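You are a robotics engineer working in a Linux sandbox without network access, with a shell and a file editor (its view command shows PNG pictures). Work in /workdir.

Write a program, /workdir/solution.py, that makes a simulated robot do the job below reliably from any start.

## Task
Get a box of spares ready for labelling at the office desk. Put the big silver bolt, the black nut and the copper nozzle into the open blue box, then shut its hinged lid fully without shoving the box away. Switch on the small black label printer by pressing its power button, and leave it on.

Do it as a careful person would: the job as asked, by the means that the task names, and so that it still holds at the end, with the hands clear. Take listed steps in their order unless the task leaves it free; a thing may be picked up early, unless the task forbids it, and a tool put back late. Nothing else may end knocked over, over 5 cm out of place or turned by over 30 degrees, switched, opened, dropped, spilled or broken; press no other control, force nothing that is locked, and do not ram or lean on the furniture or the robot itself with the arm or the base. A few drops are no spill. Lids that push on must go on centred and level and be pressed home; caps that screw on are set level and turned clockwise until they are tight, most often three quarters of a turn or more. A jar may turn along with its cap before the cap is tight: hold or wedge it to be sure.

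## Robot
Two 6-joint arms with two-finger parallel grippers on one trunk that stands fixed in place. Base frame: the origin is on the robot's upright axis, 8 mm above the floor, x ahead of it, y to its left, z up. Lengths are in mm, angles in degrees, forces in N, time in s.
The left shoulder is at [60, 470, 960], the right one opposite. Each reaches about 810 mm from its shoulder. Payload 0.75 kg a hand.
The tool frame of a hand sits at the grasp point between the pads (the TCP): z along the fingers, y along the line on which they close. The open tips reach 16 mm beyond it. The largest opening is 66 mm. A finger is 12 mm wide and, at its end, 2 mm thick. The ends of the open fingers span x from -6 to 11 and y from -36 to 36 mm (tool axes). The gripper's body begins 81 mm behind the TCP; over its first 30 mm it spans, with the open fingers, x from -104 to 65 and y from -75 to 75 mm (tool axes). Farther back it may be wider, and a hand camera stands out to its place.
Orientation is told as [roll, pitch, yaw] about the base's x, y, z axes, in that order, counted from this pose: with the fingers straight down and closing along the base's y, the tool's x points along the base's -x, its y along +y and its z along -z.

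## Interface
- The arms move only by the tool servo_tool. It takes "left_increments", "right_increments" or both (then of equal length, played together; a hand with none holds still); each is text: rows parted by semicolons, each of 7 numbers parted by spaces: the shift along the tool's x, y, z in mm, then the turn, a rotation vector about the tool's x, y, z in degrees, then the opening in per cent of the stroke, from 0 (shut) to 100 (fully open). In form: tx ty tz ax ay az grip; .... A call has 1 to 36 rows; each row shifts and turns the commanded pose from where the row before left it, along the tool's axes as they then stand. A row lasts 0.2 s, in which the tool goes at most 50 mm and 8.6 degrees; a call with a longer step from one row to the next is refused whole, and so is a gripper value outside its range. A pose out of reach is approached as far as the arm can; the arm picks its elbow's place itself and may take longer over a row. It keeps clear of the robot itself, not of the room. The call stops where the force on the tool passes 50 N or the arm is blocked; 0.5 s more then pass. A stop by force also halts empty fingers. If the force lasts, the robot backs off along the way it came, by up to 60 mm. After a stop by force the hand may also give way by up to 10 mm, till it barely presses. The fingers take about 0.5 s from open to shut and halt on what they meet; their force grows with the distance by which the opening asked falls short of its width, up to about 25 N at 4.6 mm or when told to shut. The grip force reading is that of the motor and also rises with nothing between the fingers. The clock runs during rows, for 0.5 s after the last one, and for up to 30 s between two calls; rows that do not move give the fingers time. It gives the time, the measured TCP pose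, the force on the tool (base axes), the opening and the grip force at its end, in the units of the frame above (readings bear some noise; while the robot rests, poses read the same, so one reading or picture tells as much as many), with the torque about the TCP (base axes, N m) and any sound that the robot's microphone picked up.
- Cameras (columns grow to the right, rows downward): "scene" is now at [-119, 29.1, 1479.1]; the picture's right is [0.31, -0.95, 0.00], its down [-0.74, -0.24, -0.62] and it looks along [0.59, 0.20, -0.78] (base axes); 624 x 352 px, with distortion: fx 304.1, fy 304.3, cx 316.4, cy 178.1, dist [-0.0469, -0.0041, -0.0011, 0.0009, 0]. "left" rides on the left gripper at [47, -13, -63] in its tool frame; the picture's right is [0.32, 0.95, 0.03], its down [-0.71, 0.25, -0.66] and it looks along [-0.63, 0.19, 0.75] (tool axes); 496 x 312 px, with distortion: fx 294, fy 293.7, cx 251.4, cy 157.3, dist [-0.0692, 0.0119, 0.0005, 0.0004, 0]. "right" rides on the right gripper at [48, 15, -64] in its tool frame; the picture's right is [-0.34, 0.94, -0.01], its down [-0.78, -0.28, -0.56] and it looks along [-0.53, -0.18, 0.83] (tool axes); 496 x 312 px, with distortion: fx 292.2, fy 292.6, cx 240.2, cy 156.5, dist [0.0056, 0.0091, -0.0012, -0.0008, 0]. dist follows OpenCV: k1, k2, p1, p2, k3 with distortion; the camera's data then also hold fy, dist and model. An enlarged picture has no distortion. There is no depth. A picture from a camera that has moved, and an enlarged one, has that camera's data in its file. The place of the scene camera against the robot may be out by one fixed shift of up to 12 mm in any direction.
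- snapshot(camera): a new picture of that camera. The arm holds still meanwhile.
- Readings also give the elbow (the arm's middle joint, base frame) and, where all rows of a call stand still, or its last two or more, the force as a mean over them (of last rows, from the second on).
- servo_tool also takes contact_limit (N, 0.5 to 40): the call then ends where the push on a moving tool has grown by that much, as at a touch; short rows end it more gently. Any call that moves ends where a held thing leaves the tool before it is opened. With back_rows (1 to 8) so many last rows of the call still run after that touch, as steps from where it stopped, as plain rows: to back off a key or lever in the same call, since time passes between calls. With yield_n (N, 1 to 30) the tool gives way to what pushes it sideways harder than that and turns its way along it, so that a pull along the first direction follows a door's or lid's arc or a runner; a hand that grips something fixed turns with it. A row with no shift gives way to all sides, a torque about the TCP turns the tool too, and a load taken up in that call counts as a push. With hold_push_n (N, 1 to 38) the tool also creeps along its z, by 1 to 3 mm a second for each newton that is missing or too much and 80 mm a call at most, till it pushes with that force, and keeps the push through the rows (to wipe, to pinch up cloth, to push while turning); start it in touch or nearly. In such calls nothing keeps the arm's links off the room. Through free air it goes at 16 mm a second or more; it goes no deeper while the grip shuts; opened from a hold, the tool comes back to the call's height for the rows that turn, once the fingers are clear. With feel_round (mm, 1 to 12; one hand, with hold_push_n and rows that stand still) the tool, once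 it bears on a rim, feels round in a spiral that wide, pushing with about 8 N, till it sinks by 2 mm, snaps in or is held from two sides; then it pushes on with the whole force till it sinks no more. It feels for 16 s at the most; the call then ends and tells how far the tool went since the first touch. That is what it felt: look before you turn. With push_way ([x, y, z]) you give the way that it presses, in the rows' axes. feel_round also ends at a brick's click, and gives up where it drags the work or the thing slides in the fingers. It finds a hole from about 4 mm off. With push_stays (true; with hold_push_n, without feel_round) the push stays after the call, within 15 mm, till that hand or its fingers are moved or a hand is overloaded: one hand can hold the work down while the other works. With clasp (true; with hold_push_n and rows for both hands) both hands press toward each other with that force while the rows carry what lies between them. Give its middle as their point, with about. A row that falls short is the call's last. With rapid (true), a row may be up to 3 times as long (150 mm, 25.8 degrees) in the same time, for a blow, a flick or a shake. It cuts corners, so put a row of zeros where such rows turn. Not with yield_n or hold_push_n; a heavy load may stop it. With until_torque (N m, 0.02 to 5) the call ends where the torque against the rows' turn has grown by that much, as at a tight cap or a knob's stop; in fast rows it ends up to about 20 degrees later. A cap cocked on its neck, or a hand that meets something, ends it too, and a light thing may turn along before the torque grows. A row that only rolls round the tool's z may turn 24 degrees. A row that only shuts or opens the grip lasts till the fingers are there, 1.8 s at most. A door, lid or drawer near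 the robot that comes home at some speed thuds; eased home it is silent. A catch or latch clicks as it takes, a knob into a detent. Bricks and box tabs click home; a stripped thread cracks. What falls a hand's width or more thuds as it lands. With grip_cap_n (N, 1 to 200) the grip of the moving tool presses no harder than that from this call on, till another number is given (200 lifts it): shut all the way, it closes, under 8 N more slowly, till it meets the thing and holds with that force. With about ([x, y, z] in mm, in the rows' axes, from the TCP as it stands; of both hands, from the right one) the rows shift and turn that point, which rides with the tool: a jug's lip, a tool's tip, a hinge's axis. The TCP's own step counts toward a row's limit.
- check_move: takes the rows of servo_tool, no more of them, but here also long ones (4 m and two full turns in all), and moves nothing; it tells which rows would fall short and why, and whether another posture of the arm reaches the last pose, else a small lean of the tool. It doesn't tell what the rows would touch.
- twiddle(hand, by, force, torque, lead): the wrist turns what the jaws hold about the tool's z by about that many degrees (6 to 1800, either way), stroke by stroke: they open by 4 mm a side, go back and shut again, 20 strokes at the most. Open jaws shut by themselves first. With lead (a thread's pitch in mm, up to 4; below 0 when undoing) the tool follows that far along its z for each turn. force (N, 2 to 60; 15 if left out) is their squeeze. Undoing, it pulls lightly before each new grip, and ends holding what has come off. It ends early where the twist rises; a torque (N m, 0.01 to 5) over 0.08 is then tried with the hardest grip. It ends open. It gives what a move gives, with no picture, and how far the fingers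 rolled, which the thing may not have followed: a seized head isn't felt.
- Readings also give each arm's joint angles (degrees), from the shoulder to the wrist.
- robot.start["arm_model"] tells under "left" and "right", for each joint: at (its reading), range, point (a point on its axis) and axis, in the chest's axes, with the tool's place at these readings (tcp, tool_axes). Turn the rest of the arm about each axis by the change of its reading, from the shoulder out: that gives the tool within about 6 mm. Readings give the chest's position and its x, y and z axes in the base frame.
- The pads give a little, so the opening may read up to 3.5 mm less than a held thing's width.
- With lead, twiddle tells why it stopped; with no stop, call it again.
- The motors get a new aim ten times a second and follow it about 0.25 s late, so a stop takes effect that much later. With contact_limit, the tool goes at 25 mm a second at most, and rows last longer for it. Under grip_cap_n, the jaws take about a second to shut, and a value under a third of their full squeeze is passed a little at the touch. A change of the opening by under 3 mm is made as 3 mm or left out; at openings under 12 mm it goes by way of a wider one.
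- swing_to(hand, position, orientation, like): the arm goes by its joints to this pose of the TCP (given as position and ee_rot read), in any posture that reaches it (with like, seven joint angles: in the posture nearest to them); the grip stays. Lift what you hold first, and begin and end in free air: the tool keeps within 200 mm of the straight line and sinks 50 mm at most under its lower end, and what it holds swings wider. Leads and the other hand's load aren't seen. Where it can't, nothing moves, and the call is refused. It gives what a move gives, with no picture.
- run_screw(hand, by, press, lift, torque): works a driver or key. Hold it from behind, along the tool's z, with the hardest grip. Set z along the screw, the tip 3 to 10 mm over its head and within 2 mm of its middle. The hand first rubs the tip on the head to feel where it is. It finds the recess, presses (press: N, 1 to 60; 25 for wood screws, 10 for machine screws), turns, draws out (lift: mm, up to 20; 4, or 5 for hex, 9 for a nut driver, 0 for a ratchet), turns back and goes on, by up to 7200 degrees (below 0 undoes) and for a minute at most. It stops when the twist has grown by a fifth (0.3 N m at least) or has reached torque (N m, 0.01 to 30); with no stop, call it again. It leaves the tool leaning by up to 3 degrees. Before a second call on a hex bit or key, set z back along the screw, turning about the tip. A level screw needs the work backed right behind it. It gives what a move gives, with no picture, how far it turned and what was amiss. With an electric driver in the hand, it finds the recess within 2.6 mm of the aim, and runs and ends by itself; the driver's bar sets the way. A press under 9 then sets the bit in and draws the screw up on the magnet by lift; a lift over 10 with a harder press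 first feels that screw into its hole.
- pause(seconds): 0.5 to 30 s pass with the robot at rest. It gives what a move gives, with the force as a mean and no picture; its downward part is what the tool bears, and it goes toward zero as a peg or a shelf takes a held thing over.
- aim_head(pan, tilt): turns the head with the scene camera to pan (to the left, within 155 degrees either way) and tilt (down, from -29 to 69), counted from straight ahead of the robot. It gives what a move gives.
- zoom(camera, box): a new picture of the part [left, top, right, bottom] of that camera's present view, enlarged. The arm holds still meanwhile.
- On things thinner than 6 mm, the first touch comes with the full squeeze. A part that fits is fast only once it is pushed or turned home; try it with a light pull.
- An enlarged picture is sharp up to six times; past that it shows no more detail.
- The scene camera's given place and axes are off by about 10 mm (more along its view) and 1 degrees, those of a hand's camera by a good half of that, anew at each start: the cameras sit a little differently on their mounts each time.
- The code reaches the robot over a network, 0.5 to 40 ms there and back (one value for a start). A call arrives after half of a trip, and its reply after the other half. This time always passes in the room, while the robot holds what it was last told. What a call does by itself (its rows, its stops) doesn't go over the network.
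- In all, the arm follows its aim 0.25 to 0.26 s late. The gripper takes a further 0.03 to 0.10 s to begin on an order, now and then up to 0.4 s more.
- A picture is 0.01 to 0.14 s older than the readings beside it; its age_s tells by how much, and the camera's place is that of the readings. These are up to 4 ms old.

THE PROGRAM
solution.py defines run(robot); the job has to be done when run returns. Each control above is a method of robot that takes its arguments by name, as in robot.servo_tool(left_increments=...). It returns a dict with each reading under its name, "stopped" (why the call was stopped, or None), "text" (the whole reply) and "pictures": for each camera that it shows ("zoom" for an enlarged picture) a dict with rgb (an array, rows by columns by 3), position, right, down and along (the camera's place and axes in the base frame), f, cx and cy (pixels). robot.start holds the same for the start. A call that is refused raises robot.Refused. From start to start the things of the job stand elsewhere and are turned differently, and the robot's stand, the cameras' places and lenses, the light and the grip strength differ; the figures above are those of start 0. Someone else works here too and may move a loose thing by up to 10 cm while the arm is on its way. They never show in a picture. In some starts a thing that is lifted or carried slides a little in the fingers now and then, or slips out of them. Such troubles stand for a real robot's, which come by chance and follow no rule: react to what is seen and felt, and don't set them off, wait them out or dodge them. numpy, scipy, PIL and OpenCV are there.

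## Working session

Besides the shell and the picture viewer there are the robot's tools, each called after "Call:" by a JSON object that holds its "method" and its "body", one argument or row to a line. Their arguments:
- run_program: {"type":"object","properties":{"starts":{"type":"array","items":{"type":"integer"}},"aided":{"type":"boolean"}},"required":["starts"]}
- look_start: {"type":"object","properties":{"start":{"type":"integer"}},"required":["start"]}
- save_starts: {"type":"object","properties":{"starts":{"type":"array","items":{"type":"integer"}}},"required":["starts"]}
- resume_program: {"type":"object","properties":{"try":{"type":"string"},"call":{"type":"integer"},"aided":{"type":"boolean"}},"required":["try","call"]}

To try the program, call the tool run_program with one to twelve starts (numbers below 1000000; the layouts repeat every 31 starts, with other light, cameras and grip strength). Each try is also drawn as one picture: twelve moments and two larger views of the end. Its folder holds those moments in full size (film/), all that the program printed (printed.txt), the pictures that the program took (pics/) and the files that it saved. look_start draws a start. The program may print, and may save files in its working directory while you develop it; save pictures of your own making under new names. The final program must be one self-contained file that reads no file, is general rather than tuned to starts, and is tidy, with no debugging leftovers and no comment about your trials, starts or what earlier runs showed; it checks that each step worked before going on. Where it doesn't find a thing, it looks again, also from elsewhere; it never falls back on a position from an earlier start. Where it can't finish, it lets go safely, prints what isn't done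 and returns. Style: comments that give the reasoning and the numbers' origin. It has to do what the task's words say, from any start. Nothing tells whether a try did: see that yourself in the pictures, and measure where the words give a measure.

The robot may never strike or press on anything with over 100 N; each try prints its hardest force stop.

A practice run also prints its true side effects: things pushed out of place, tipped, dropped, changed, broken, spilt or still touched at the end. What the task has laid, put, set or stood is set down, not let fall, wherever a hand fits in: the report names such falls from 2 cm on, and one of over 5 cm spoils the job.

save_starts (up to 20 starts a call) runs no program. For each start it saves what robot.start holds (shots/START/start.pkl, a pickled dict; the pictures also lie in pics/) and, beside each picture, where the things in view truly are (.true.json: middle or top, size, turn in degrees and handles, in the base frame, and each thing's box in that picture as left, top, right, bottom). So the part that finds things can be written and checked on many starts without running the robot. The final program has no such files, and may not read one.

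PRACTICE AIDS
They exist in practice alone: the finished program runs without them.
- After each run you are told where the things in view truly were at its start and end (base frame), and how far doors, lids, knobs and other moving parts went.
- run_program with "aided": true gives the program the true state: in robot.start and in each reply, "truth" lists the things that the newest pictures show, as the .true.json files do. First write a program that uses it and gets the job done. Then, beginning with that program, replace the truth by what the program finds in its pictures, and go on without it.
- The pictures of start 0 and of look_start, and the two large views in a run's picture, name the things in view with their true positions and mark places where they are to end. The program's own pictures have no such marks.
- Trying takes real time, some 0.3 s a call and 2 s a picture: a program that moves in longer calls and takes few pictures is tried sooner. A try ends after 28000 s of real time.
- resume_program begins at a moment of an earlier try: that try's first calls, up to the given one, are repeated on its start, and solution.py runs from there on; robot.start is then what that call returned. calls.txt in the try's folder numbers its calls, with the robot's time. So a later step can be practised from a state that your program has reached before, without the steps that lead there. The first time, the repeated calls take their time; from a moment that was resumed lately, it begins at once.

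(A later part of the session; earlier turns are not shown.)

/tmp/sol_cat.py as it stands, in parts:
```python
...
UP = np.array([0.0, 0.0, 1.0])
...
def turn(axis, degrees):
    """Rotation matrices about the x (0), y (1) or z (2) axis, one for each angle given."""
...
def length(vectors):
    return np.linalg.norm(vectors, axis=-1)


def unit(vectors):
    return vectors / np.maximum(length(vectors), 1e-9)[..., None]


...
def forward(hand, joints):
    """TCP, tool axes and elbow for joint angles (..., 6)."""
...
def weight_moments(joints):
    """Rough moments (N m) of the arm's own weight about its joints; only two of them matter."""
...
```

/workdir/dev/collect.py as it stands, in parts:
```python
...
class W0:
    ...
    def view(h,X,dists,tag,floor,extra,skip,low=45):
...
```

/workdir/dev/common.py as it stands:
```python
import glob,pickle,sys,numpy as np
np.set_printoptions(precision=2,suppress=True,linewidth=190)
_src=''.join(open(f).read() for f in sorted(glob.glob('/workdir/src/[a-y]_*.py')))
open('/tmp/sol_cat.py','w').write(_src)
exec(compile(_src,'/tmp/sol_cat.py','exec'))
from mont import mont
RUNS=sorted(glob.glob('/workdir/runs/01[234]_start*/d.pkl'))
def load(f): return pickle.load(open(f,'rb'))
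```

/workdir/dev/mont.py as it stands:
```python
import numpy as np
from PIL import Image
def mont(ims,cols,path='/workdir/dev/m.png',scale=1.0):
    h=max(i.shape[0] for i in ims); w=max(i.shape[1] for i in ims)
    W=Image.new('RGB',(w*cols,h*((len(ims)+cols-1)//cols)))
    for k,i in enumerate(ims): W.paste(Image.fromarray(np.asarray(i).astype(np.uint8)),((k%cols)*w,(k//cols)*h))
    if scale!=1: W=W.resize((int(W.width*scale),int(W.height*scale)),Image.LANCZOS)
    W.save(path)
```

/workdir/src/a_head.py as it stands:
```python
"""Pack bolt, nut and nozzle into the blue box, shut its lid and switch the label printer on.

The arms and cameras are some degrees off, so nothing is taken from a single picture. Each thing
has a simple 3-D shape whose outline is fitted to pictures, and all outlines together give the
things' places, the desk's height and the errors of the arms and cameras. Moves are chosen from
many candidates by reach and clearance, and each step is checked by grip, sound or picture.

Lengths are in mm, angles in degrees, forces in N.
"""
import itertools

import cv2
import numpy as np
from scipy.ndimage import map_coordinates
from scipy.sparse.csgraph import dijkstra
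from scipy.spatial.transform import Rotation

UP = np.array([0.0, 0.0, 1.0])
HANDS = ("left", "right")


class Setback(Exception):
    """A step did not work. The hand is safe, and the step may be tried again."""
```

View /workdir/dev/m.png

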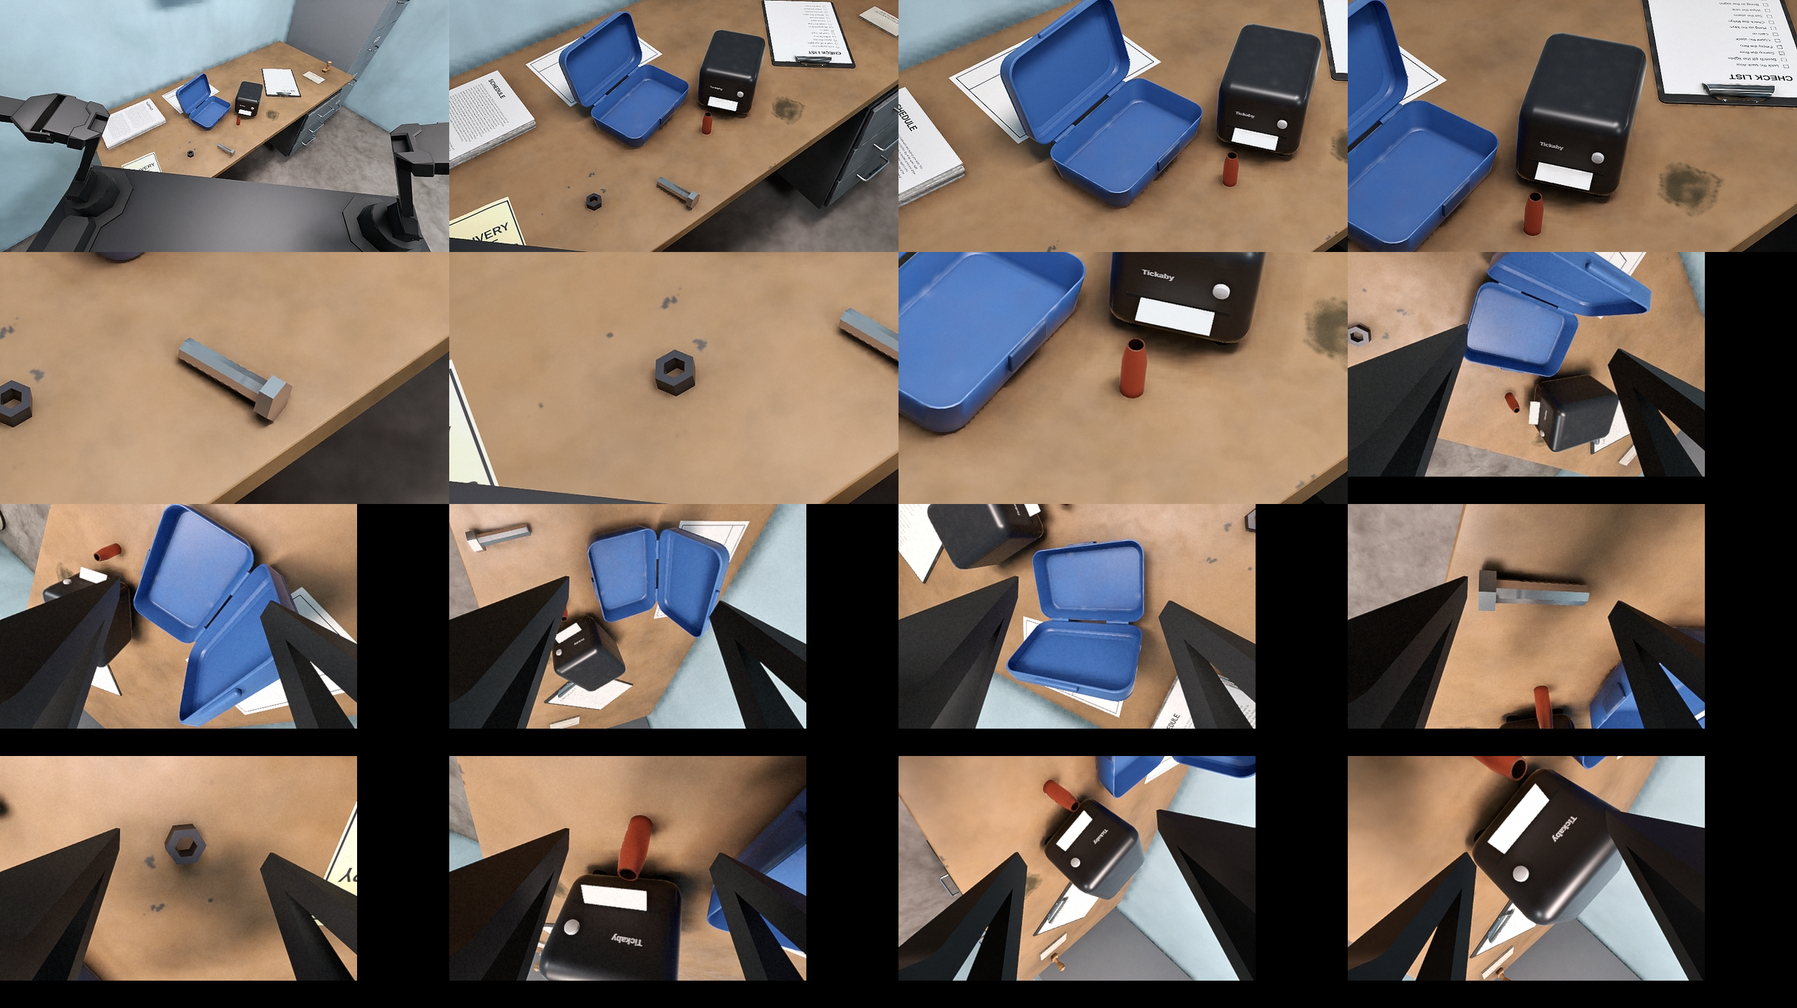

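```bash
cd /workdir/src && cat > c_shapes.py <<'E'
# ---------------------------------------------------------------------------- the things' shapes
#
# A shape is a few convex solids in the thing's own axes, with the origin on the desk. The
# measures are those of enlarged pictures; `size` scales them (all over, and in length alone),
# since the things vary by some percent. A solid's tint is the mix of red, green and blue that
# is higher inside its outline than outside; shiny solids have none.

DARK, LIGHT, SHINY = np.full(3, -0.58), np.full(3, 0.58), np.zeros(3)
BLUE, COPPER = np.array([-0.8, -0.1, 0.9]), np.array([0.75, -1.0, -0.2])
G = dict(bw=69.0, bh=43.0, br=22.0, bt=6.0, btr=18.0, bm=8.0, hy=71.0, hz=44.3, l0=0.0, l1=14.0, l2=22.5, li=9.0, ll=105.0, lw=69.0, lr=22.0,
         nh=15.7, ni=9.0, zr=0.68, zc=0.62, hl=12.5, hr=15.3, sr=10.2, sz=15.6,
         pw=65.0, pd=85.0, p0=6.0, p1=130.0, pr=18.0, ux=36.0, uy=89.0, uz=83.2, ur=8.5, ax=36.0, ay=110.0, az0=47.0, az1=42.0, ax0=0.0,
         fx0=-3.0, fx1=8.0, ft=2.0, fX0=-20.0, fX1=22.0, fT=19.0, fy0=0.0, fy1=0.0)


def ring(radius, height, corners=16):
    angles = np.arange(corners) * 2 * np.pi / corners
    return np.stack([radius * np.cos(angles), radius * np.sin(angles), np.full(corners, height)], -1)


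def rounded_ring(half_length, half_width, radius, height):
    points = ring(radius, height, 20) @ turn(2, 9.0)
    points[:, :2] += np.sign(points[:, :2]) * [half_length - radius, half_width - radius]
    return points


def block(low, high):
    """An upright block between two corners, as (middle, axes, half sizes)."""
    low, high = np.array(low, float), np.array(high, float)
    return (low + high) / 2, np.eye(3), (high - low) / 2


def moved_blocks(blocks, axes, origin, scale=1.0):
    return [(origin + axes @ middle * scale, axes @ own, half * scale) for middle, own, half in blocks]


def ramp(values, zero, one):
    return np.clip((values - zero) / (one - zero), 0, 1)


class Shape:
    joined = 1                   # so many of the first solids share one outline; the rest lie on top
    yaws = range(0, 360, 15)     # turns from which a fit is tried
    size_spread = (0.06, 0.001)
    looseness = 0.3              # mm by which its true outline may differ from these solids'

    def shows(self, index, eye):
        """Whether a solid can be seen from the place `eye` in the thing's axes."""
        return True

    def blocks(self, size, lid):
        solids = self.solids(size, lid)[:self.joined]
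        return [block(solid.min(0), solid.max(0)) for solid in solids]


class Box(Shape):
    """The hinge runs along x on the +y side."""
    tints, joined, span, height, looseness = (BLUE, BLUE), 2, 230.0, 60.0, 0.6
    HALF_LENGTH, HALF_WIDTH, RIM, FLOOR, LID_DEPTH = 105.0, 69.0, 43.0, 3.0, 22.5
    HINGE = np.array([0.0, 71.0, 44.3])

    def solids(self, size, lid):
        tray = np.vstack([rounded_ring(105 - G['bt'], G['bw'] - G['bt'], G['btr'], 0), rounded_ring(105, G['bw'], G['br'], G['bm']), rounded_ring(105, G['bw'], G['br'], G['bh'])])
        cover = np.vstack([rounded_ring(G['ll'], G['lw'], G['lr'], G['l0']), rounded_ring(G['ll'], G['lw'], G['lr'], G['l1']),
                           rounded_ring(G['ll'] - G['li'], G['lw'] - G['li'], 14, G['l2'])])
        return [tray * size[0], ((cover - [0, G['hy'], 0]) @ turn(0, lid) + [0, G['hy'], G['hz']]) * size[0]]

    def blocks(self, size, lid):
        x, y, z = self.HALF_LENGTH, self.HALF_WIDTH, self.RIM
        walls = [block((-x, -y, 0), (4 - x, y, z)), block((x - 4, -y, 0), (x, y, z)),
                 block((-x, -y - 3, 0), (x, 4 - y, z)), block((-x, y - 4, 0), (x, y + 6, z + 4))]
        front = -y - self.HINGE[1]
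        cover = [block((-x, front, 0), (x, 0, self.LID_DEPTH)), block((-25, front - 6, -16), (25, front, 8))]
        return moved_blocks(walls + moved_blocks(cover, turn(0, -lid), self.HINGE), np.eye(3), 0, size[0])

    def likeness(self, view):
        return view.blueness


class Printer(Shape):
    """The body, and on its front (-y) the power button and the label that sticks out."""
    tints, span, height, looseness = (DARK, LIGHT, LIGHT), 190.0, 65.0, 0.6
    size_spread = (0.02, 0.001)

    def solids(self, size, lid):
        r = G['pr']
        body = [rounded_ring(G['pw'] - r + r * np.cos(a), G['pd'] - r + r * np.cos(a), r * np.cos(a),
                             (G['p1'] - r if a > 0 else G['p0'] + r) + r * np.sin(a))
                for a in np.radians([-80, -45, -10, 10, 45, 80])]
        button = np.vstack([ring(G['ur'], G['pd']), ring(G['ur'], G['uy'])]) @ turn(0, -90.0) + [G['ux'], 0, G['uz']]
        label = np.array([(G['ax0'] + x * G['ax'], y, z) for x in (-1, 1) for y, z in ((-G['pd'], G['az0']), (-G['ay'], G['az1']))])
        return [np.vstack(body) * size[0], button * size[0], label * size[0]]

    def shows(self, index, eye):
        return index == 0 or eye[1] < -85 - 0.15 * length(eye)

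    def blocks(self, size, lid):
        return [block(solid.min(0), solid.max(0)) for solid in self.solids(size, lid)]

    def likeness(self, view):
        dull = np.minimum(view.greyness, ramp(view.brightness, 0.95, 0.7))
        return np.maximum(ramp(view.brightness, 0.5, 0.3), dull) * (1 - view.blueness)


class Nut(Shape):
    tints, yaws, span, height = (SHINY,) * 3, range(0, 60, 15), 36.0, 8.0
    size_spread = (0.06, 0.03)

    def solids(self, size, lid):
        top = ring(16.5, G['nh'] * size[1], 6)
        return [np.vstack([ring(16.5, 0, 6), top]) * size[0], top * size[0], ring(G['ni'], G['nh'] * size[1], 6) * size[0]]

    def likeness(self, view):
        return np.maximum(view.greyness, ramp(view.brightness, 0.55, 0.3)) * view.bare


class Bolt(Shape):
    """It lies along x."""
    tints, joined, yaws, span, height = (SHINY, SHINY), 2, range(0, 360, 12), 75.0, 15.0
    looseness = 1.5
    size_spread = (0.06, 0.03)

    def solids(self, size, lid):
        head = np.vstack([ring(G['hr'], -46.5), ring(G['hr'], G['hl'] - 46.5)])
        shank = np.vstack([ring(G['sr'], G['hl'] - 46.5), ring(G['sr'], 46.5)])
        return [(solid * [1, 1, size[1]] @ turn(1, -90.0) + UP * G['sz']) * size[0] for solid in (head, shank)]

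    def likeness(self, view):
        return np.maximum(view.greyness, 0.5 * ramp(view.brightness, 0.8, 0.5)) * view.bare


class Nozzle(Shape):
    tints, yaws, span, height = (COPPER,), (0,), 50.0, 29.0
    size_spread = (0.07, 0.08)

    def solids(self, size, lid):
        return [np.vstack([ring(11, 0), ring(11, 60 * G['zc']), ring(11 * G['zr'], 60)]) * [1, 1, size[1]] * size[0]]

    def likeness(self, view):
        return view.redness


class Fingers(Shape):
    """The last 45 mm of both fingers, in tool axes; here `lid` is the opening."""
    tints, joined, span, height, looseness = (DARK, DARK), 2, 60.0, 0.0, 0.15

    def solids(self, size, lid):
        finger = np.array([(x, y, 16) for x in (G['fx0'], G['fx1']) for y in (G['fy0'], G['ft'])]
                          + [(x, y, -29) for x in (G['fX0'], G['fX1']) for y in (G['fy1'], G['fT'])])
        return [(finger + [0, lid / 2, 0]) * [1, side, 1] for side in (-1, 1)]


E
cd ../dev && cat > v2.py <<'E'
from common import *
for f in RUNS:
    D=load(f); T0=D['views'][0]['T']; out=[]
    for n in ('hex bolt','hex nut','gas nozzle','lunch box','label printer'):
        cs=[(i,v['T'][n]['centre'],v['T'][n]['yaw']) for i,v in enumerate(D['views']) if n in v['T']]
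        for a,b in zip(cs,cs[1:]):
            if length(np.array(a[1])-b[1])>1.5: out.append((n,a,b))
    T=D['T']
    print(f[14:26],[T[n]['size'] for n in ('hex bolt','hex nut','gas nozzle') if n in T],out)
E
python v2.py
```

```text
012_start124 [[91.0, 32.0, 31.0], [32.0, 28.0, 15.0], [22.0, 22.0, 56.0]] []
012_start125 [[99.0, 35.0, 33.0], [35.0, 31.0, 17.0], [23.0, 23.0, 56.0]] []
013_start126 [[91.0, 32.0, 31.0], [32.0, 28.0, 15.0], [21.0, 21.0, 61.0]] []
013_start128 [[96.0, 34.0, 32.0], [31.0, 27.0, 15.0], [21.0, 21.0, 60.0]] []
013_start129 [[86.0, 30.0, 29.0], [33.0, 29.0, 16.0], [23.0, 23.0, 64.0]] []
013_start132 [[97.0, 34.0, 33.0], [33.0, 28.0, 15.0], [22.0, 22.0, 63.0]] []
013_start133 [[93.0, 32.0, 31.0], [32.0, 28.0, 15.0], [22.0, 22.0, 58.0]] []
013_start134 [[91.0, 32.0, 31.0], [35.0, 30.0, 16.0], [21.0, 21.0, 64.0]] []
013_start136 [[87.0, 30.0, 29.0], [32.0, 28.0, 15.0], [21.0, 21.0, 58.0]] []
013_start139 [[96.0, 34.0, 32.0], [35.0, 30.0, 16.0], [21.0, 21.0, 59.0]] []
013_start141 [[92.0, 32.0, 31.0], [34.0, 29.0, 16.0], [22.0, 22.0, 62.0]] []
013_start146 [[97.0, 34.0, 33.0], [36.0, 31.0, 17.0], [23.0, 23.0, 63.0]] []
013_start147 [[98.0, 34.0, 33.0], [35.0, 30.0, 16.0], [21.0, 21.0, 64.0]] []
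013_start148 [[98.0, 34.0, 33.0], [36.0, 32.0, 17.0], [21.0, 21.0, 64.0]] []
```

```bash
cd /workdir/src && cat > d_vision.py <<'E'
# ---------------------------------------------------------------------------- pictures

def blocked(blocks, eye, points):
    """Whether any of the blocks lies between the eye and each point."""
    hit = np.zeros(np.broadcast(eye, points).shape[:-1], bool)
    for middle, axes, half in blocks:
        start, way = (eye - middle) @ axes, (points - eye) @ axes + 1e-9
        near, far = (-np.sign(way) * half - start) / way, (np.sign(way) * half - start) / way
        hit |= np.maximum(near.max(-1), 0) < np.minimum(far.min(-1), 1)
    return hit


def arm_errors(terms, joints):
    """True less read joint angles: an offset for each joint, and sag of shoulder and elbow."""
    return terms[..., :6] + terms[..., 6:] @ np.eye(6)[1:3] * weight_moments(joints)


class View:
    """An enlarged (so undistorted) picture, with the place that its camera is said to have."""

    def __init__(self, camera, picture, readings=None, opening=None):
        self.camera, self.readings = camera, readings
        self.rgb = cv2.GaussianBlur(picture["rgb"].astype(np.float32), (0, 0), 0.7)
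        self.size = np.array(self.rgb.shape[1::-1])
        self.focal, self.centre = picture["f"], np.array([picture["cx"], picture["cy"]])
        self.eye = np.array(picture["position"], float)
        self.axes = Rotation.from_matrix(
            np.array([picture[key] for key in ("right", "down", "along")], float).T).as_matrix()
        self.unhidden = np.ones(self.rgb.shape[:2], np.uint8)
        self.screens = []   # blocks of the robot that may hide things
        self.unknowns = []  # where the world keeps this camera's errors
        if readings is not None:
            tcp, tool, _ = forward(camera, readings)
            self.eye, self.axes = (self.eye - tcp) @ tool, tool.T @ self.axes
        self._classify()

    def _classify(self):
        """Colour classes from ratios to the desk's brown, which takes out light and colour cast."""
        red, green, blue = np.moveaxis(np.log(cv2.GaussianBlur(self.rgb, (0, 0), 1.0) + 8), -1, 0)
        warmth, rust, light = red - blue, red - green, self.rgb.mean(-1)
        wood = (warmth > 0.17) & (rust > 0) & (rust < 0.32) & (rust < 0.6 * warmth) & (light > 70)
        if wood.mean() > 0.03:
            desk_warmth, desk_rust, desk_light = (np.median(tone[wood]) for tone in (warmth, rust, light))
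        else:
            desk_warmth, desk_rust, desk_light = 0.4, 0.15, 150.0
        self.blueness = np.minimum(ramp(blue - green, 0.14, 0.28), ramp(-warmth, 0.2, 0.45))
        self.redness = np.minimum(ramp(rust - desk_rust, 0.15, 0.3), ramp(rust - 0.5 * warmth, 0.02, 0.1))
        self.greyness = ramp(warmth / desk_warmth, 0.75, 0.4)
        self.brightness = light / desk_light

    def mounted(self, errors):
        """The camera's place and axes on its mount, for errors (..., n): shift, tilt and shake."""
        tilt = errors[..., 3:6] + errors[..., 6:9]
        return (self.eye + errors[..., :3] @ self.axes.T,
                self.axes @ turn(0, tilt[..., 0]) @ turn(1, tilt[..., 1]) @ turn(2, tilt[..., 2]))

    def pose(self, errors):
        """The same in the base frame; for a hand's camera the arm's errors follow the nine."""
        eye, axes = self.mounted(errors)
        if self.readings is None:
            return eye, axes
        tcp, tool, _ = forward(self.camera, self.readings + arm_errors(errors[..., 9:], self.readings))
        return tcp + (tool @ eye[..., None])[..., 0], tool @ axes

    def project(self, points, eye, axes):
        """Pixels and depths of points (..., n, 3)."""
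        local = (points - eye[..., None, :]) @ axes
        return self.centre + self.focal * local[..., :2] / np.maximum(local[..., 2:], 4), local[..., 2]

    def cast(self, pixels, eye, axes, level):
        """Where the rays of pixels meet a level, or else a point far out on them."""
        rays = np.insert((pixels - self.centre) / self.focal, 2, 1, axis=-1) @ axes.T
        return eye + rays * (level - eye[2]) / np.minimum(rays[..., 2:], -0.05)

    def in_sight(self, pixels, margin=2):
        within = np.all((pixels >= margin) & (pixels <= self.size - 1 - margin), axis=-1)
        column, row = np.moveaxis(np.where(within[..., None], pixels + 0.5, 0).astype(int), -1, 0)
        return within & (self.unhidden[row, column] > 0)

    def paint(self, canvas, pixels, value):
        hull = cv2.convexHull(np.round(16 * np.clip(pixels, -9000, 9000)).astype(np.int32))
        cv2.fillConvexPoly(canvas, hull, value, shift=4)


# A sighting's values: the thing's place (x, y, lift over the desk, yaw, lid), the pixels by which
# blur swells its outline, its two sizes, the desk's height, and then the camera's errors.
X, Y, LIFT, YAW, LID, SWELL = range(6)
PLACE, SIZE, DESK, CAMERA = slice(0, 5), slice(6, 8), 8, slice(9, None)


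class Sighting:
    """One thing in one picture: points of its outline, and the edges that go with them."""

    def __init__(self, view, shape, guess, covariance):
        self.view, self.shape = view, shape
        self.guess, self.values = guess, guess.copy()
        self.precision = np.linalg.inv(covariance)
        self.seen = self.match = 0.0  # share of the outline in sight, and of that on an edge

    def _placed(self, points, values):
        """The thing's points and the camera in one frame."""
        if isinstance(self.shape, Fingers):
            return points, *self.view.mounted(values[..., CAMERA])
        origin = values[..., :3] + values[..., DESK, None] * UP
        return points @ turn(2, -values[..., YAW]) + origin[..., None, :], *self.view.pose(values[..., CAMERA])

    def misses(self, values):
        """Pixels by which the outline lies outside its edges, for values (..., n)."""
        change = values[..., [LID, SIZE.start, SIZE.start + 1]] - self.form
        points = self.points + np.tensordot(change, self.flex, 1)
        pixels = self.view.project(*self._placed(points, values))[0]
        return ((pixels - self.edges) * self.normals).sum(-1) + values[..., SWELL, None]

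    def linearised(self, values):
        misses = self.misses(values + 1e-3 * np.eye(len(values) + 1, len(values), -1))
        return misses[0], (misses[1:] - misses[0]).T / 1e-3

    def _trace(self, screens):
        """Spread points over the outline as it is now thought to be; keep those in sight."""
        shape, view, size, lid = self.shape, self.view, self.values[SIZE], self.values[LID]
        solids = shape.solids(size, lid)
        corners = np.vstack(solids)
        placed, eye, axes = self._placed(corners, self.values)
        pixels = view.project(placed, eye, axes)[0]
        own_eye = (eye - self.values[:3] - self.values[DESK] * UP) @ turn(2, self.values[YAW])
        firsts = np.cumsum([0] + [len(solid) for solid in solids])
        hulls = [first + cv2.convexHull(np.float32(pixels[first:last]), returnPoints=False)[:, 0]
                 for first, last in zip(firsts, firsts[1:])]
        sides = [pixels[np.roll(hull, -1)] - pixels[hull] for hull in hulls]
        outward = [unit(side) @ [[0, -1], [1, 0]] for side in sides]
        mixes, normals, tints = [], [], []
        for index, hull in enumerate(hulls):
            way = np.r_[0, np.cumsum(length(sides[index]))]
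            stops = np.interp(np.arange(1, way[-1], np.clip(way[-1] / 80, 3, 8)), way, np.arange(len(way)))
            side, share = stops.astype(int), stops[:, None] % 1
            pick = np.eye(len(corners))
            mix = pick[hull[side]] * (1 - share) + pick[np.roll(hull, -1)[side]] * share
            keep = np.full(len(mix), shape.shows(index, own_eye))
            for other in range(shape.joined):
                outside = (((mix @ pixels)[:, None] - pixels[hulls[other]]) * outward[other]).sum(-1).max(-1)
                if other != index:
                    keep &= (outside if index < shape.joined else np.abs(outside)) > 2
            mixes.append(mix[keep])
            normals.append(outward[index][side[keep]])
            tints.append(np.tile(shape.tints[index], (keep.sum(), 1)))
        mix = np.vstack(mixes)
        pixels, depths = view.project(mix @ placed, eye, axes)
        keep = view.in_sight(pixels) & (depths > 20) & ~blocked(screens, eye, mix @ placed)
        self.seen, mix = keep.mean() if len(keep) else 0.0, mix[keep]
        self.form, self.points = np.r_[lid, size], mix @ corners
        self.flex = np.array([mix @ (np.vstack(shape.solids(size + step[1:], lid + step[0])) - corners)
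                              for step in 1e-3 * np.eye(3)]) / 1e-3
        self.edges, self.normals, self.tints = pixels[keep], np.vstack(normals)[keep], np.vstack(tints)[keep]
        self.scale = view.focal / depths[keep]  # pixels to the mm
        self.noise = np.hypot(0.4, shape.looseness * self.scale)

    def _snap(self, reach):
        """Move each point along its normal to the best edge within about `reach` mm."""
        reach = np.clip(reach * self.scale, 2.5 * self.noise, 45)
        steps = np.arange(-np.ceil(1.5 * reach.max()) - 2, np.ceil(1.5 * reach.max()) + 3)
        spots = self.edges[:, None] + steps[:, None] * self.normals[:, None]
        aside = 1.5 * self.normals[:, None] @ [[0, -1], [1, 0]]
        lanes = np.array([cv2.remap(self.view.rgb, np.float32(spots + k * aside), None, cv2.INTER_LINEAR,
                                    borderMode=cv2.BORDER_REPLICATE) for k in (-1, 0, 1)])
        fall = -np.gradient(lanes.mean(0), axis=1)
        strength = np.where(self.tints.any(-1)[:, None], (fall * self.tints[:, None]).sum(-1), length(fall))
        # Edges that cross the outline at a slant count less; so do strong ones beyond a point.
        strength = (strength - length(lanes[2] - lanes[0]) / 3) * self.view.in_sight(spots, 1)
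        before, here, after = strength[:, :-2], strength[:, 1:-1], strength[:, 2:]
        merit = (np.sqrt(np.maximum(here - 1.5, 0)) * (here >= np.maximum(before, after))
                 * np.exp(-(steps[1:-1] / reach[:, None]) ** 2))
        best = np.arange(len(merit)), merit.argmax(1)
        peak = (after[best] - before[best]) / (4 * here[best] - 2 * (before[best] + after[best]) + 1e-6)
        self.found = merit[best] > 0.1
        self.edges = self.edges + (self.found * (steps[1:-1][best[1]] + peak))[:, None] * self.normals
        return reach

    def fit(self, screens, reach):
        """Pull the outline onto the picture's edges, from up to `reach` mm away."""
        for share in (1, 0.7, 0.45, 0.25, 0.1, 0):
            self._trace(screens)
            if len(self.points) < 12:
                self.seen = self.match = 0.0
                break
            tolerance = self._snap(share * reach)
            misses, slopes = self.linearised(self.values)
            step = np.zeros(len(self.values))
            for width in (2.5, 1.6, 1.2, 1.2):
                trust = self.found * np.maximum(1 - ((misses + slopes @ step) / (width * tolerance)) ** 2, 0) ** 2
                # Neighbouring points err alike, so a whole outline counts as 30 points at most.
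                self.weights = trust / (tolerance / 2.5) ** 2 * min(30 / len(trust), 1)
                step = np.linalg.solve(self.precision + slopes.T * self.weights @ slopes,
                                       self.precision @ (self.guess - self.values) - slopes.T @ (self.weights * misses))
            self.values = self.values + step
            self.match = trust.mean()
        return self

    @property
    def surprise(self):
        """By how many standard deviations the fit left what was expected."""
        change = self.values - self.guess
        return np.sqrt(change @ self.precision @ change)


E
cat > e_world.py <<'E'
# ---------------------------------------------------------------------------- what is where

class Thing:
    """A thing of the job, as last sighted."""

    def __init__(self, world, name, shapes):
        self.world, self.name, self.shapes, self.shape = world, name, shapes, shapes[0]
        self.size_unknowns = world.add(np.ones(2), self.shape.size_spread)
        self.place_unknowns = None

    @property
    def found(self):
        return self.place_unknowns is not None

    @property
    def place(self):
        return self.world.values[self.place_unknowns]

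    @property
    def size(self):
        return self.world.values[self.size_unknowns]

    @property
    def origin(self):
        return self.place[:3] + self.world.desk * UP

    @property
    def axes(self):
        return turn(2, self.place[YAW])

    def blocks(self, lid=None):
        own = self.shape.blocks(self.size, self.place[LID] if lid is None else lid)
        return moved_blocks(own, self.axes, self.origin)


class World:
    """The least-squares estimate of all unknowns from all sightings so far."""

    def __init__(self):
        self.values, self.guesses, self.spreads = np.zeros((3, 0))
        self.covariance = np.zeros((0, 0))
        self.sightings, self.ties = [], []
        self.desk_unknown = self.add([750.0], [25.0])  # an office desk's usual height
        self.mounts = {hand: self.add(np.zeros(6), [5, 5, 5, 1, 1, 1]) for hand in HANDS}
        # Joint offsets grow toward the wrist; the last two are sags in degrees per N m.
        self.arm_terms = {hand: self.add([0, 0, 0, 0, 0, 0, 0.07, 0.13],
                                         [0.5, 0.6, 0.8, 2, 2, 3, 0.04, 0.08]) for hand in HANDS}
        self.turn_head()
        self.box = Thing(self, "box", [Box()])
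        self.printer = Thing(self, "printer", [Printer()])
        self.parts = [Thing(self, "bolt", [Bolt()]), Thing(self, "nut", [Nut()]), Thing(self, "nozzle", [Nozzle()])]
        self.things = [self.box, self.printer] + self.parts
        self.fingers = Thing(self, "fingers", [Fingers()])

    def add(self, guesses, spreads):
        """Make new unknowns; gives their indices."""
        first = len(self.values)
        self.values, self.guesses = np.r_[self.values, guesses], np.r_[self.guesses, guesses]
        self.spreads = np.r_[self.spreads, spreads]
        self.covariance = block_diag(self.covariance, np.diag(np.square(spreads)))
        return np.arange(first, len(self.values))

    def turn_head(self):
        self.mounts["scene"] = self.add(np.zeros(6), [15, 15, 20, 1.3, 1.3, 1.3])

    @property
    def desk(self):
        return self.values[self.desk_unknown[0]]

    def joint_errors(self, hand, joints):
        return arm_errors(self.values[self.arm_terms[hand]], joints)

    def camera(self, view):
        return view.pose(self.values[view.unknowns])

    def admit(self, view):
        """Give a view its unknowns. Play in the wrist shakes a hand's camera anew each time."""
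        shake = self.add(np.zeros(3), np.full(3, 0.2 if view.camera in HANDS else 0.02))
        view.unknowns = np.r_[self.mounts[view.camera], shake, self.arm_terms.get(view.camera, shake[:0])]

    def sighting(self, view, thing, shape, place, spread):
        """A sighting to be fitted, of a thing that is thought to be at `place`."""
        shared = np.r_[thing.size_unknowns, self.desk_unknown, view.unknowns]
        covariance = block_diag(np.diag(np.square(np.r_[spread, 0.3])), self.covariance[np.ix_(shared, shared)])
        return Sighting(view, shape, np.r_[place, 0, self.values[shared]], covariance)

    def accept(self, thing, sighting):
        """Take a sighting in. It has a place of its own, tied to the last unless the thing moved."""
        own = self.add(sighting.guess[:6], np.diag(sighting.precision)[:6] ** -0.5)
        unknowns = np.r_[own, thing.size_unknowns, self.desk_unknown, sighting.view.unknowns]
        self.values[unknowns] = sighting.values
        self.sightings.append((sighting, unknowns))
        last, same_way_up = thing.place_unknowns, thing.shape is sighting.shape
        thing.place_unknowns, thing.shape = own[PLACE], sighting.shape
        self.solve()
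        if last is not None and same_way_up and thing is not self.fingers:
            self._tie(last, own[PLACE], sighting.shape)

    def _tie(self, last, new, shape):
        step = np.zeros((5, len(self.values)))
        step[range(5), new], step[range(5), last] = 1, -1
        change = step @ self.values
        whole_turns = np.zeros(5)
        whole_turns[YAW] = np.round(change[YAW] / shape.period) * shape.period
        change -= whole_turns
        slack = np.array([0.3, 0.3, 0.3, 60 / shape.span, 0.3])
        if change @ np.linalg.solve(step @ self.covariance @ step.T + np.diag(slack ** 2), change) < 30:
            self.ties.append((last, new, whole_turns, slack))
            self.solve()

    def solve(self):
        for _ in range(6):
            normal = np.diag(self.spreads ** -2.0)
            pull = normal @ (self.guesses - self.values)
            for sighting, unknowns in self.sightings:
                misses, slopes = sighting.linearised(self.values[unknowns])
                normal[np.ix_(unknowns, unknowns)] += slopes.T * sighting.weights @ slopes
                pull[unknowns] -= slopes.T @ (sighting.weights * misses)
            for last, new, whole_turns, slack in self.ties:
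                change = self.values[new] - self.values[last] - whole_turns
                weights = slack ** -2.0
                both = np.r_[last, new]
                normal[np.ix_(both, both)] += np.kron([[1, -1], [-1, 1]], np.diag(weights))
                pull[both] += np.r_[weights * change, -weights * change]
            self.covariance = np.linalg.inv(normal)
            step = self.covariance @ pull
            self.values = self.values + step
            if step @ pull < 0.5:
                break


E
python - <<'E'
import re
s=open('a_head.py').read().replace("from scipy.ndimage import map_coordinates\n","from scipy.linalg import block_diag\n"); open('a_head.py','w').write(s)
s=open('c_shapes.py').read()
s=s.replace("    yaws = range(0, 360, 15)     # turns from which a fit is tried\n","    period = 360                 # the turn after which it looks the same again\n")
s=s.replace("tints, yaws, span, height = (SHINY,) * 3, range(0, 60, 15), 36.0, 8.0","tints, period, span, height = (SHINY,) * 3, 60, 36.0, 8.0")
s=s.replace("tints, joined, yaws, span, height = (SHINY, SHINY), 2, range(0, 360, 12), 75.0, 15.0","tints, joined, span, height = (SHINY, SHINY), 2, 75.0, 15.0")
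s=s.replace("tints, yaws, span, height = (COPPER,), (0,), 50.0, 29.0","tints, period, span, height = (COPPER,), 1, 50.0, 29.0")
open('c_shapes.py','w').write(s)
E
cd ../dev && cat >> common.py <<'E'
NAMES={'box':'lunch box','printer':'label printer','bolt':'hex bolt','nut':'hex nut','nozzle':'gas nozzle'}
def draw(view,sightings,up=1,values=None):
    im=cv2.resize(view.rgb.clip(0,255).astype(np.uint8),None,fx=up,fy=up,interpolation=cv2.INTER_CUBIC)
    for s in sightings:
        if not hasattr(s,'weights') or len(s.weights)!=len(s.points): continue
        px=s.edges+s.normals*s.misses(s.values)[:,None]
        for p,w in zip(px,s.weights/max(s.weights.max(),1e-9)):
            x,y=((p+.5)*up).astype(int); im[max(y-0,0):y+2,max(x-0,0):x+2]=(0,255,0) if w>0.1 else (255,0,255)
    return im
E
cat > t_fing.py <<'E'
from common import *
ims=[]
for f in RUNS[:6]:
    D=load(f); w=World()
    v=[v for v in D['views'] if v['tag']=='calib'][0]
    view=View(v['cam'],v['pic'],v['q'][v['cam']]); w.admit(view)
    s=w.sighting(view,w.fingers,w.fingers.shape,[0,0,0,0,v['w'][v['cam']]],[1,1,1,1,.5]).fit([],10)
    print(v['cam'],s.seen,s.match,s.values[CAMERA][:6],s.values[4:6],view.eye)
    ims.append(draw(view,[s]))
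mont(ims,3)
E
python t_fing.py
```

```text
left 0.7209302325581395 0.4237445446394634 [ -4.34 -13.62   4.99  -3.26  -0.91  -0.5 ] [66.19 -0.03] [ 47.18 -17.78 -64.12]
left 0.9 0.31988780833229913 [  0.83 -10.07   2.91  -3.32  -0.63  -0.38] [66.17  0.04] [ 51.56 -13.98 -65.95]
left 0.5044642857142857 0.37738569929504884 [ 6.42 -8.99 11.58 -2.84 -1.64 -0.17] [66.19  0.02] [ 43.62 -18.11 -64.86]
right 0.5325443786982249 0.5319752655802723 [  2.54 -14.34   4.28  -3.31   1.     1.11] [66.08  0.01] [ 47.62  17.61 -68.33]
left 0.5638297872340425 0.2828728990096045 [ 1.83 -4.88  7.14 -1.99  0.34  0.68] [66.01  0.02] [ 51.71 -18.59 -68.01]
left 0.8385093167701864 0.34760494622624716 [-7.15 -7.55  1.84 -3.7  -0.3  -1.23] [66.14 -0.01] [ 52.82 -13.98 -67.51]
```

View /workdir/dev/m.png

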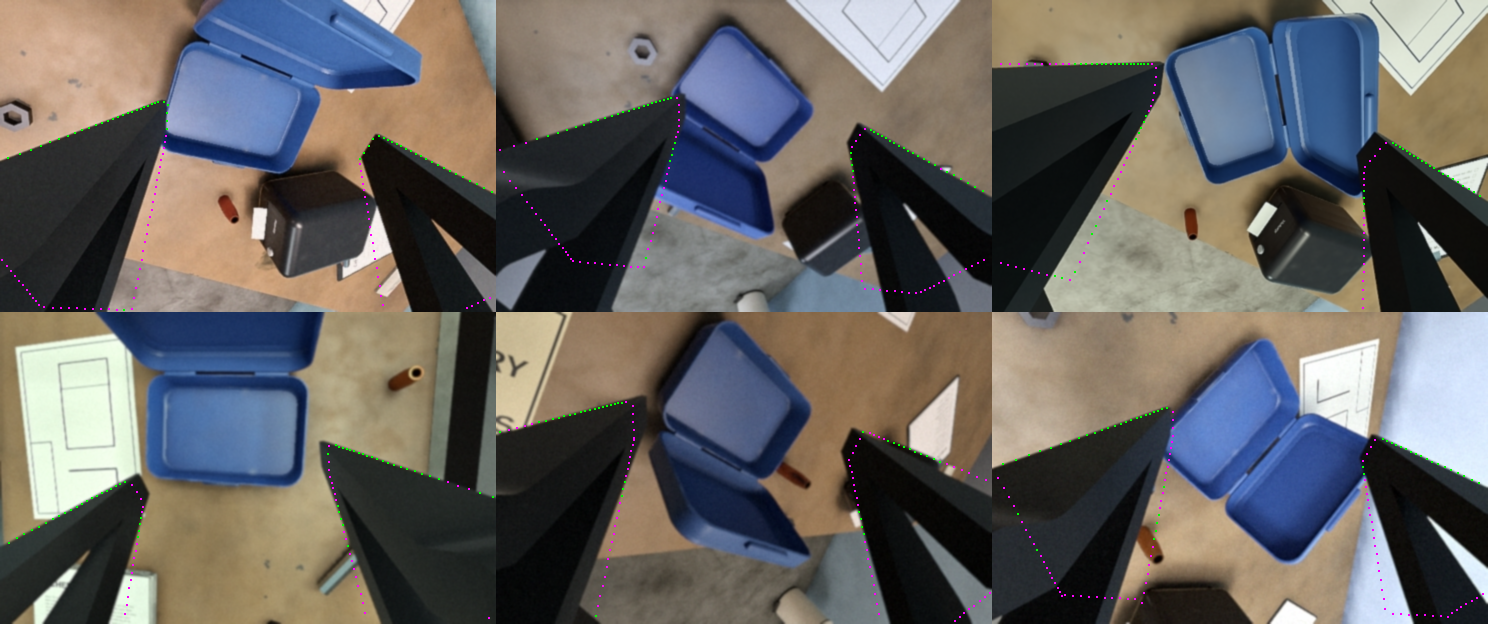

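```bash
cd /workdir/dev && cat > t_fing2.py <<'E'
from common import *
from scipy.optimize import least_squares
obs=[];ims=[]
def lines(gray,view):
    m=(gray<np.percentile(gray,85)*0.5).astype(np.uint8)
    m=cv2.morphologyEx(m,cv2.MORPH_OPEN,np.ones((2,2)))
    n,lab,st,ce=cv2.connectedComponentsWithStats(m)
    big=sorted([i for i in range(1,n) if st[i,4]>6000],key=lambda i:ce[i,0])
    if len(big)!=2: return
    out=[]
    for i in big:
        c=max(cv2.findContours((lab==i).astype(np.uint8),0,1)[0],key=len)
        p=cv2.approxPolyDP(c,1.8,True)[:,0]
        ins=np.all((p>3)&(p<view.size-4),1)
        if ins.sum()!=2: return
        k=[j for j in range(len(p)) if ins[j] and ins[(j+1)%len(p)]]
        if not k: return
        q=np.roll(p,1-k[0],0)[:4].astype(float)
        if q[1,1]>q[2,1]: q=q[::-1]
        out.append(q-0.5)
    return np.array(out)
for f in RUNS:
    D=load(f)
    for h in HANDS:
        vs=[v for v in D['views'] if v['cam']==h]
        if not vs: continue
        view=View(h,vs[0]['pic'],vs[0]['q'][h])
        L=lines(np.percentile([v['pic']['rgb'].max(-1) for v in vs],70,axis=0),view)
        if L is not None: obs.append((view,L))
print(len(obs))
for f in glob.glob('/workdir/shots/*/start.pkl'):
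    S=load(f)
    for h in HANDS:
        p=dict(S['pictures'][h]); K=np.array([[p['f'],0,p['cx']],[0,p['fy'],p['cy']],[0,0,1]]); K2=K.copy(); K2[0,0]=K2[1,1]=p['f']=p['f']*1.03
        p['rgb']=cv2.undistort(p['rgb'],K,np.array(p['dist']),None,K2)
        view=View(h,p,np.delete(S[h+'_joint angles'],2)); L=lines(view.rgb.max(-1),view)
        if L is not None: obs.append((view,L))
print(len(obs))
def model(g):
    P=np.array([[g[0],33+g[1],-20],[g[2],33+g[3],16],[g[4],33+g[5],16],[g[6],33+g[7],-20]])
    return np.array([P*[1,-1,1],P])
def res(x):
    r=[]
    M=model(x[:8])
    for (view,L),e in zip(obs,x[8:].reshape(-1,6)):
        px=view.project(M.reshape(-1,3),*view.mounted(np.r_[e,0,0,0]))[0].reshape(2,4,2)
        r+=list((px[:,1:3]-L[:,1:3]).ravel()/1.5)
        for a,b in((1,0),(2,3)):
            d=unit(px[:,b]-px[:,a]); v=L[:,b]-px[:,a]; r+=list(d[:,0]*v[:,1]-d[:,1]*v[:,0])
        r+=list(e/[4,4,4,.6,.6,.6])
    return np.array(r)
S=np.zeros((18*len(obs),8+6*len(obs)));S[:,:8]=1
for i in range(len(obs)): S[18*i:18*i+18,8+6*i:14+6*i]=1
o=least_squares(res,np.r_[20,15,8,2,-3,0,-17,0,np.zeros(6*len(obs))],jac_sparsity=S,loss='soft_l1',max_nfev=200)
print(o.x[:8]); E=o.x[8:].reshape(-1,6); print(E.mean(0),E.std(0),abs(E).max(0)); print(res(o.x).reshape(-1,18).std(0),res(o.x).reshape(-1,18).mean(0))
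E
time python t_fing2.py
```

```text
0
0
[ 20.  15.   8.   2.  -3.   0. -17.   0.]/workdir/dev/t_fing2.py:55: RuntimeWarning: Mean of empty slice.
  print(o.x[:8]); E=o.x[8:].reshape(-1,6); print(E.mean(0),E.std(0),abs(E).max(0)); print(res(o.x).reshape(-1,18).std(0),res(o.x).reshape(-1,18).mean(0))
numpy/_core/_methods.py:136: RuntimeWarning: invalid value encountered in divide
  ret = um.true_divide(
numpy/_core/_methods.py:222: RuntimeWarning: Degrees of freedom <= 0 for slice
  ret = _var(a, axis=axis, dtype=dtype, out=out, ddof=ddof,
numpy/_core/_methods.py:180: RuntimeWarning: invalid value encountered in divide
  arrmean = um.true_divide(arrmean, div, out=arrmean,
numpy/_core/_methods.py:211: RuntimeWarning: invalid value encountered in divide
  ret = um.true_divide(
Traceback (most recent call last):
  File "/workdir/dev/t_fing2.py", line 55, in <module>
    print(o.x[:8]); E=o.x[8:].reshape(-1,6); print(E.mean(0),E.std(0),abs(E).max(0)); print(res(o.x).reshape(-1,18).std(0),res(o.x).reshape(-1,18).mean(0))
                                                                      ~~~~~~~~~~^^^
ValueError: zero-size array to reduction operation maximum which has no identity

real	0m3.046s
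user	0m2.679s
sys	0m0.379s
```

```bash
cd /workdir/dev && cat > v3.py <<'E'
from common import *
ims=[]
for f in RUNS[:5]:
    D=load(f)
    for h in HANDS:
        vs=[v for v in D['views'] if v['cam']==h]
        if not vs: continue
        g=np.percentile([v['pic']['rgb'].max(-1) for v in vs],70,axis=0)
        m=(g<np.percentile(g,85)*0.5).astype(np.uint8)
        im=np.dstack([g]*3).astype(np.uint8).copy()
        for c in cv2.findContours(m,0,1)[0]:
            if len(c)>200:
                p=cv2.approxPolyDP(c,1.8,True)[:,0]
                for q in p: cv2.circle(im,tuple(map(int,q)),3,(255,0,0))
        ims.append(im)
mont(ims[:6],3)
E
python v3.py
```

```text
(no output)
```

View /workdir/dev/m.png

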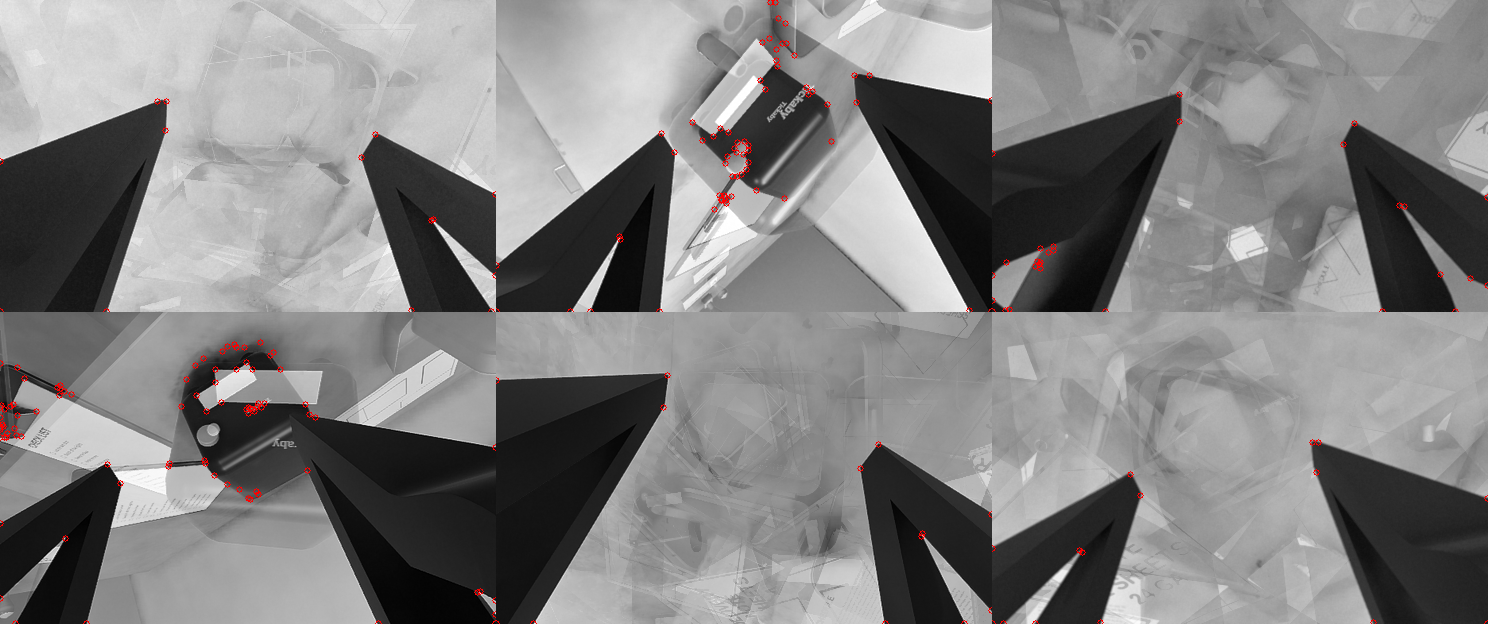

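```bash
cd /workdir/dev && sed -i 's/p=cv2.approxPolyDP(c,1.8,True)\[:,0\]/p=cv2.approxPolyDP(cv2.convexHull(c),3.2,True)[:,0]/' t_fing2.py && time python t_fing2.py
```

```text
14
20
[21.28  8.66 11.38 -2.03  1.95 -1.91 -6.63 -0.47]
[ 0.15 -0.22 -0.56  0.72  1.24 -1.21] [16.23  8.69 24.56  1.97  5.99  4.67] [59.81 30.13 99.27  8.88 23.4  17.17]
[ 0.77  2.78  2.92  4.25 25.96 11.09 27.56 20.97 24.57 46.18  6.01  4.58  4.06  2.17  6.14  3.29  9.98  7.78] [ 0.31  0.66 -1.25  0.34  4.39  2.16  6.33 -7.22  9.39  8.56 -0.49 -0.55  0.04 -0.05 -0.14  1.2   2.07 -2.02]
real	0m6.819s
user	0m6.504s
sys	0m0.447s
```

```bash
cd /workdir/dev && python - <<'E'
s=open('t_fing2.py').read()
a=s.index("        c=max(cv2.findC"); b=s.index("    return np.array(out)")
s=s[:a]+'''        M=(lab==i); flip=i==big[1]
        if flip: M=M[:,::-1]
        H,W=M.shape; cols=np.where(M.any(0))[0]; rows=np.where(M.any(1))[0]
        top=M.argmax(0)-.5; right=W-1-M[:,::-1].argmax(1)+.5
        cs=cols[5:-25]; A,ra=np.polyfit(cs,top[cs],1,full=True)[:2]
        rs=np.arange(int(np.polyval(A,cols[-1]))+45,H-5)
        if len(rs)<30: return
        B,rb=np.polyfit(rs,right[rs],1,full=True)[:2]
        if ra/len(cs)>.5 or rb/len(rs)>.5: return
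        r0=int(np.polyval(A,cols[-1]-8)); rs=np.arange(r0+5,r0+17); C=np.polyfit(rs,right[rs],1)
        y2=(C[1]-B[1])/(B[0]-C[0]); y1=(A[0]*C[1]+A[1])/(1-A[0]*C[0])
        if not 12<y2-y1<45: return
        q=np.array([[0,A[1]],[np.polyval(C,y1),y1],[np.polyval(C,y2),y2],[np.polyval(B,H),H]])
        if flip: q[:,0]=W-1-q[:,0]
        out.append(q)
'''+s[b:]
s=s.replace("jac_sparsity=S,loss='soft_l1',max_nfev=200","loss='soft_l1',max_nfev=30")
open('t_fing2.py','w').write(s)
E
time python t_fing2.py
```

```text
12
12
[ 16.3   14.69   9.05  -1.31  -1.07  -1.24 -13.06   1.9 ]
[-0.12 -0.82  0.18  0.02 -0.05 -0.1 ] [3.11 4.09 7.25 0.23 0.16 0.35] [ 6.06  9.1  15.79  0.54  0.33  0.62]
[0.3  0.31 0.55 1.89 0.38 0.38 0.22 0.55 0.17 0.12 0.19 0.19 0.78 1.02 1.81 0.39 0.27 0.58] [-0.05 -0.03  0.01 -0.47  0.04  0.08 -0.1  -0.06  0.    0.01  0.02  0.02 -0.03 -0.21  0.04  0.03 -0.09 -0.16]
real	0m4.211s
user	0m5.271s
sys	0m0.275s
```

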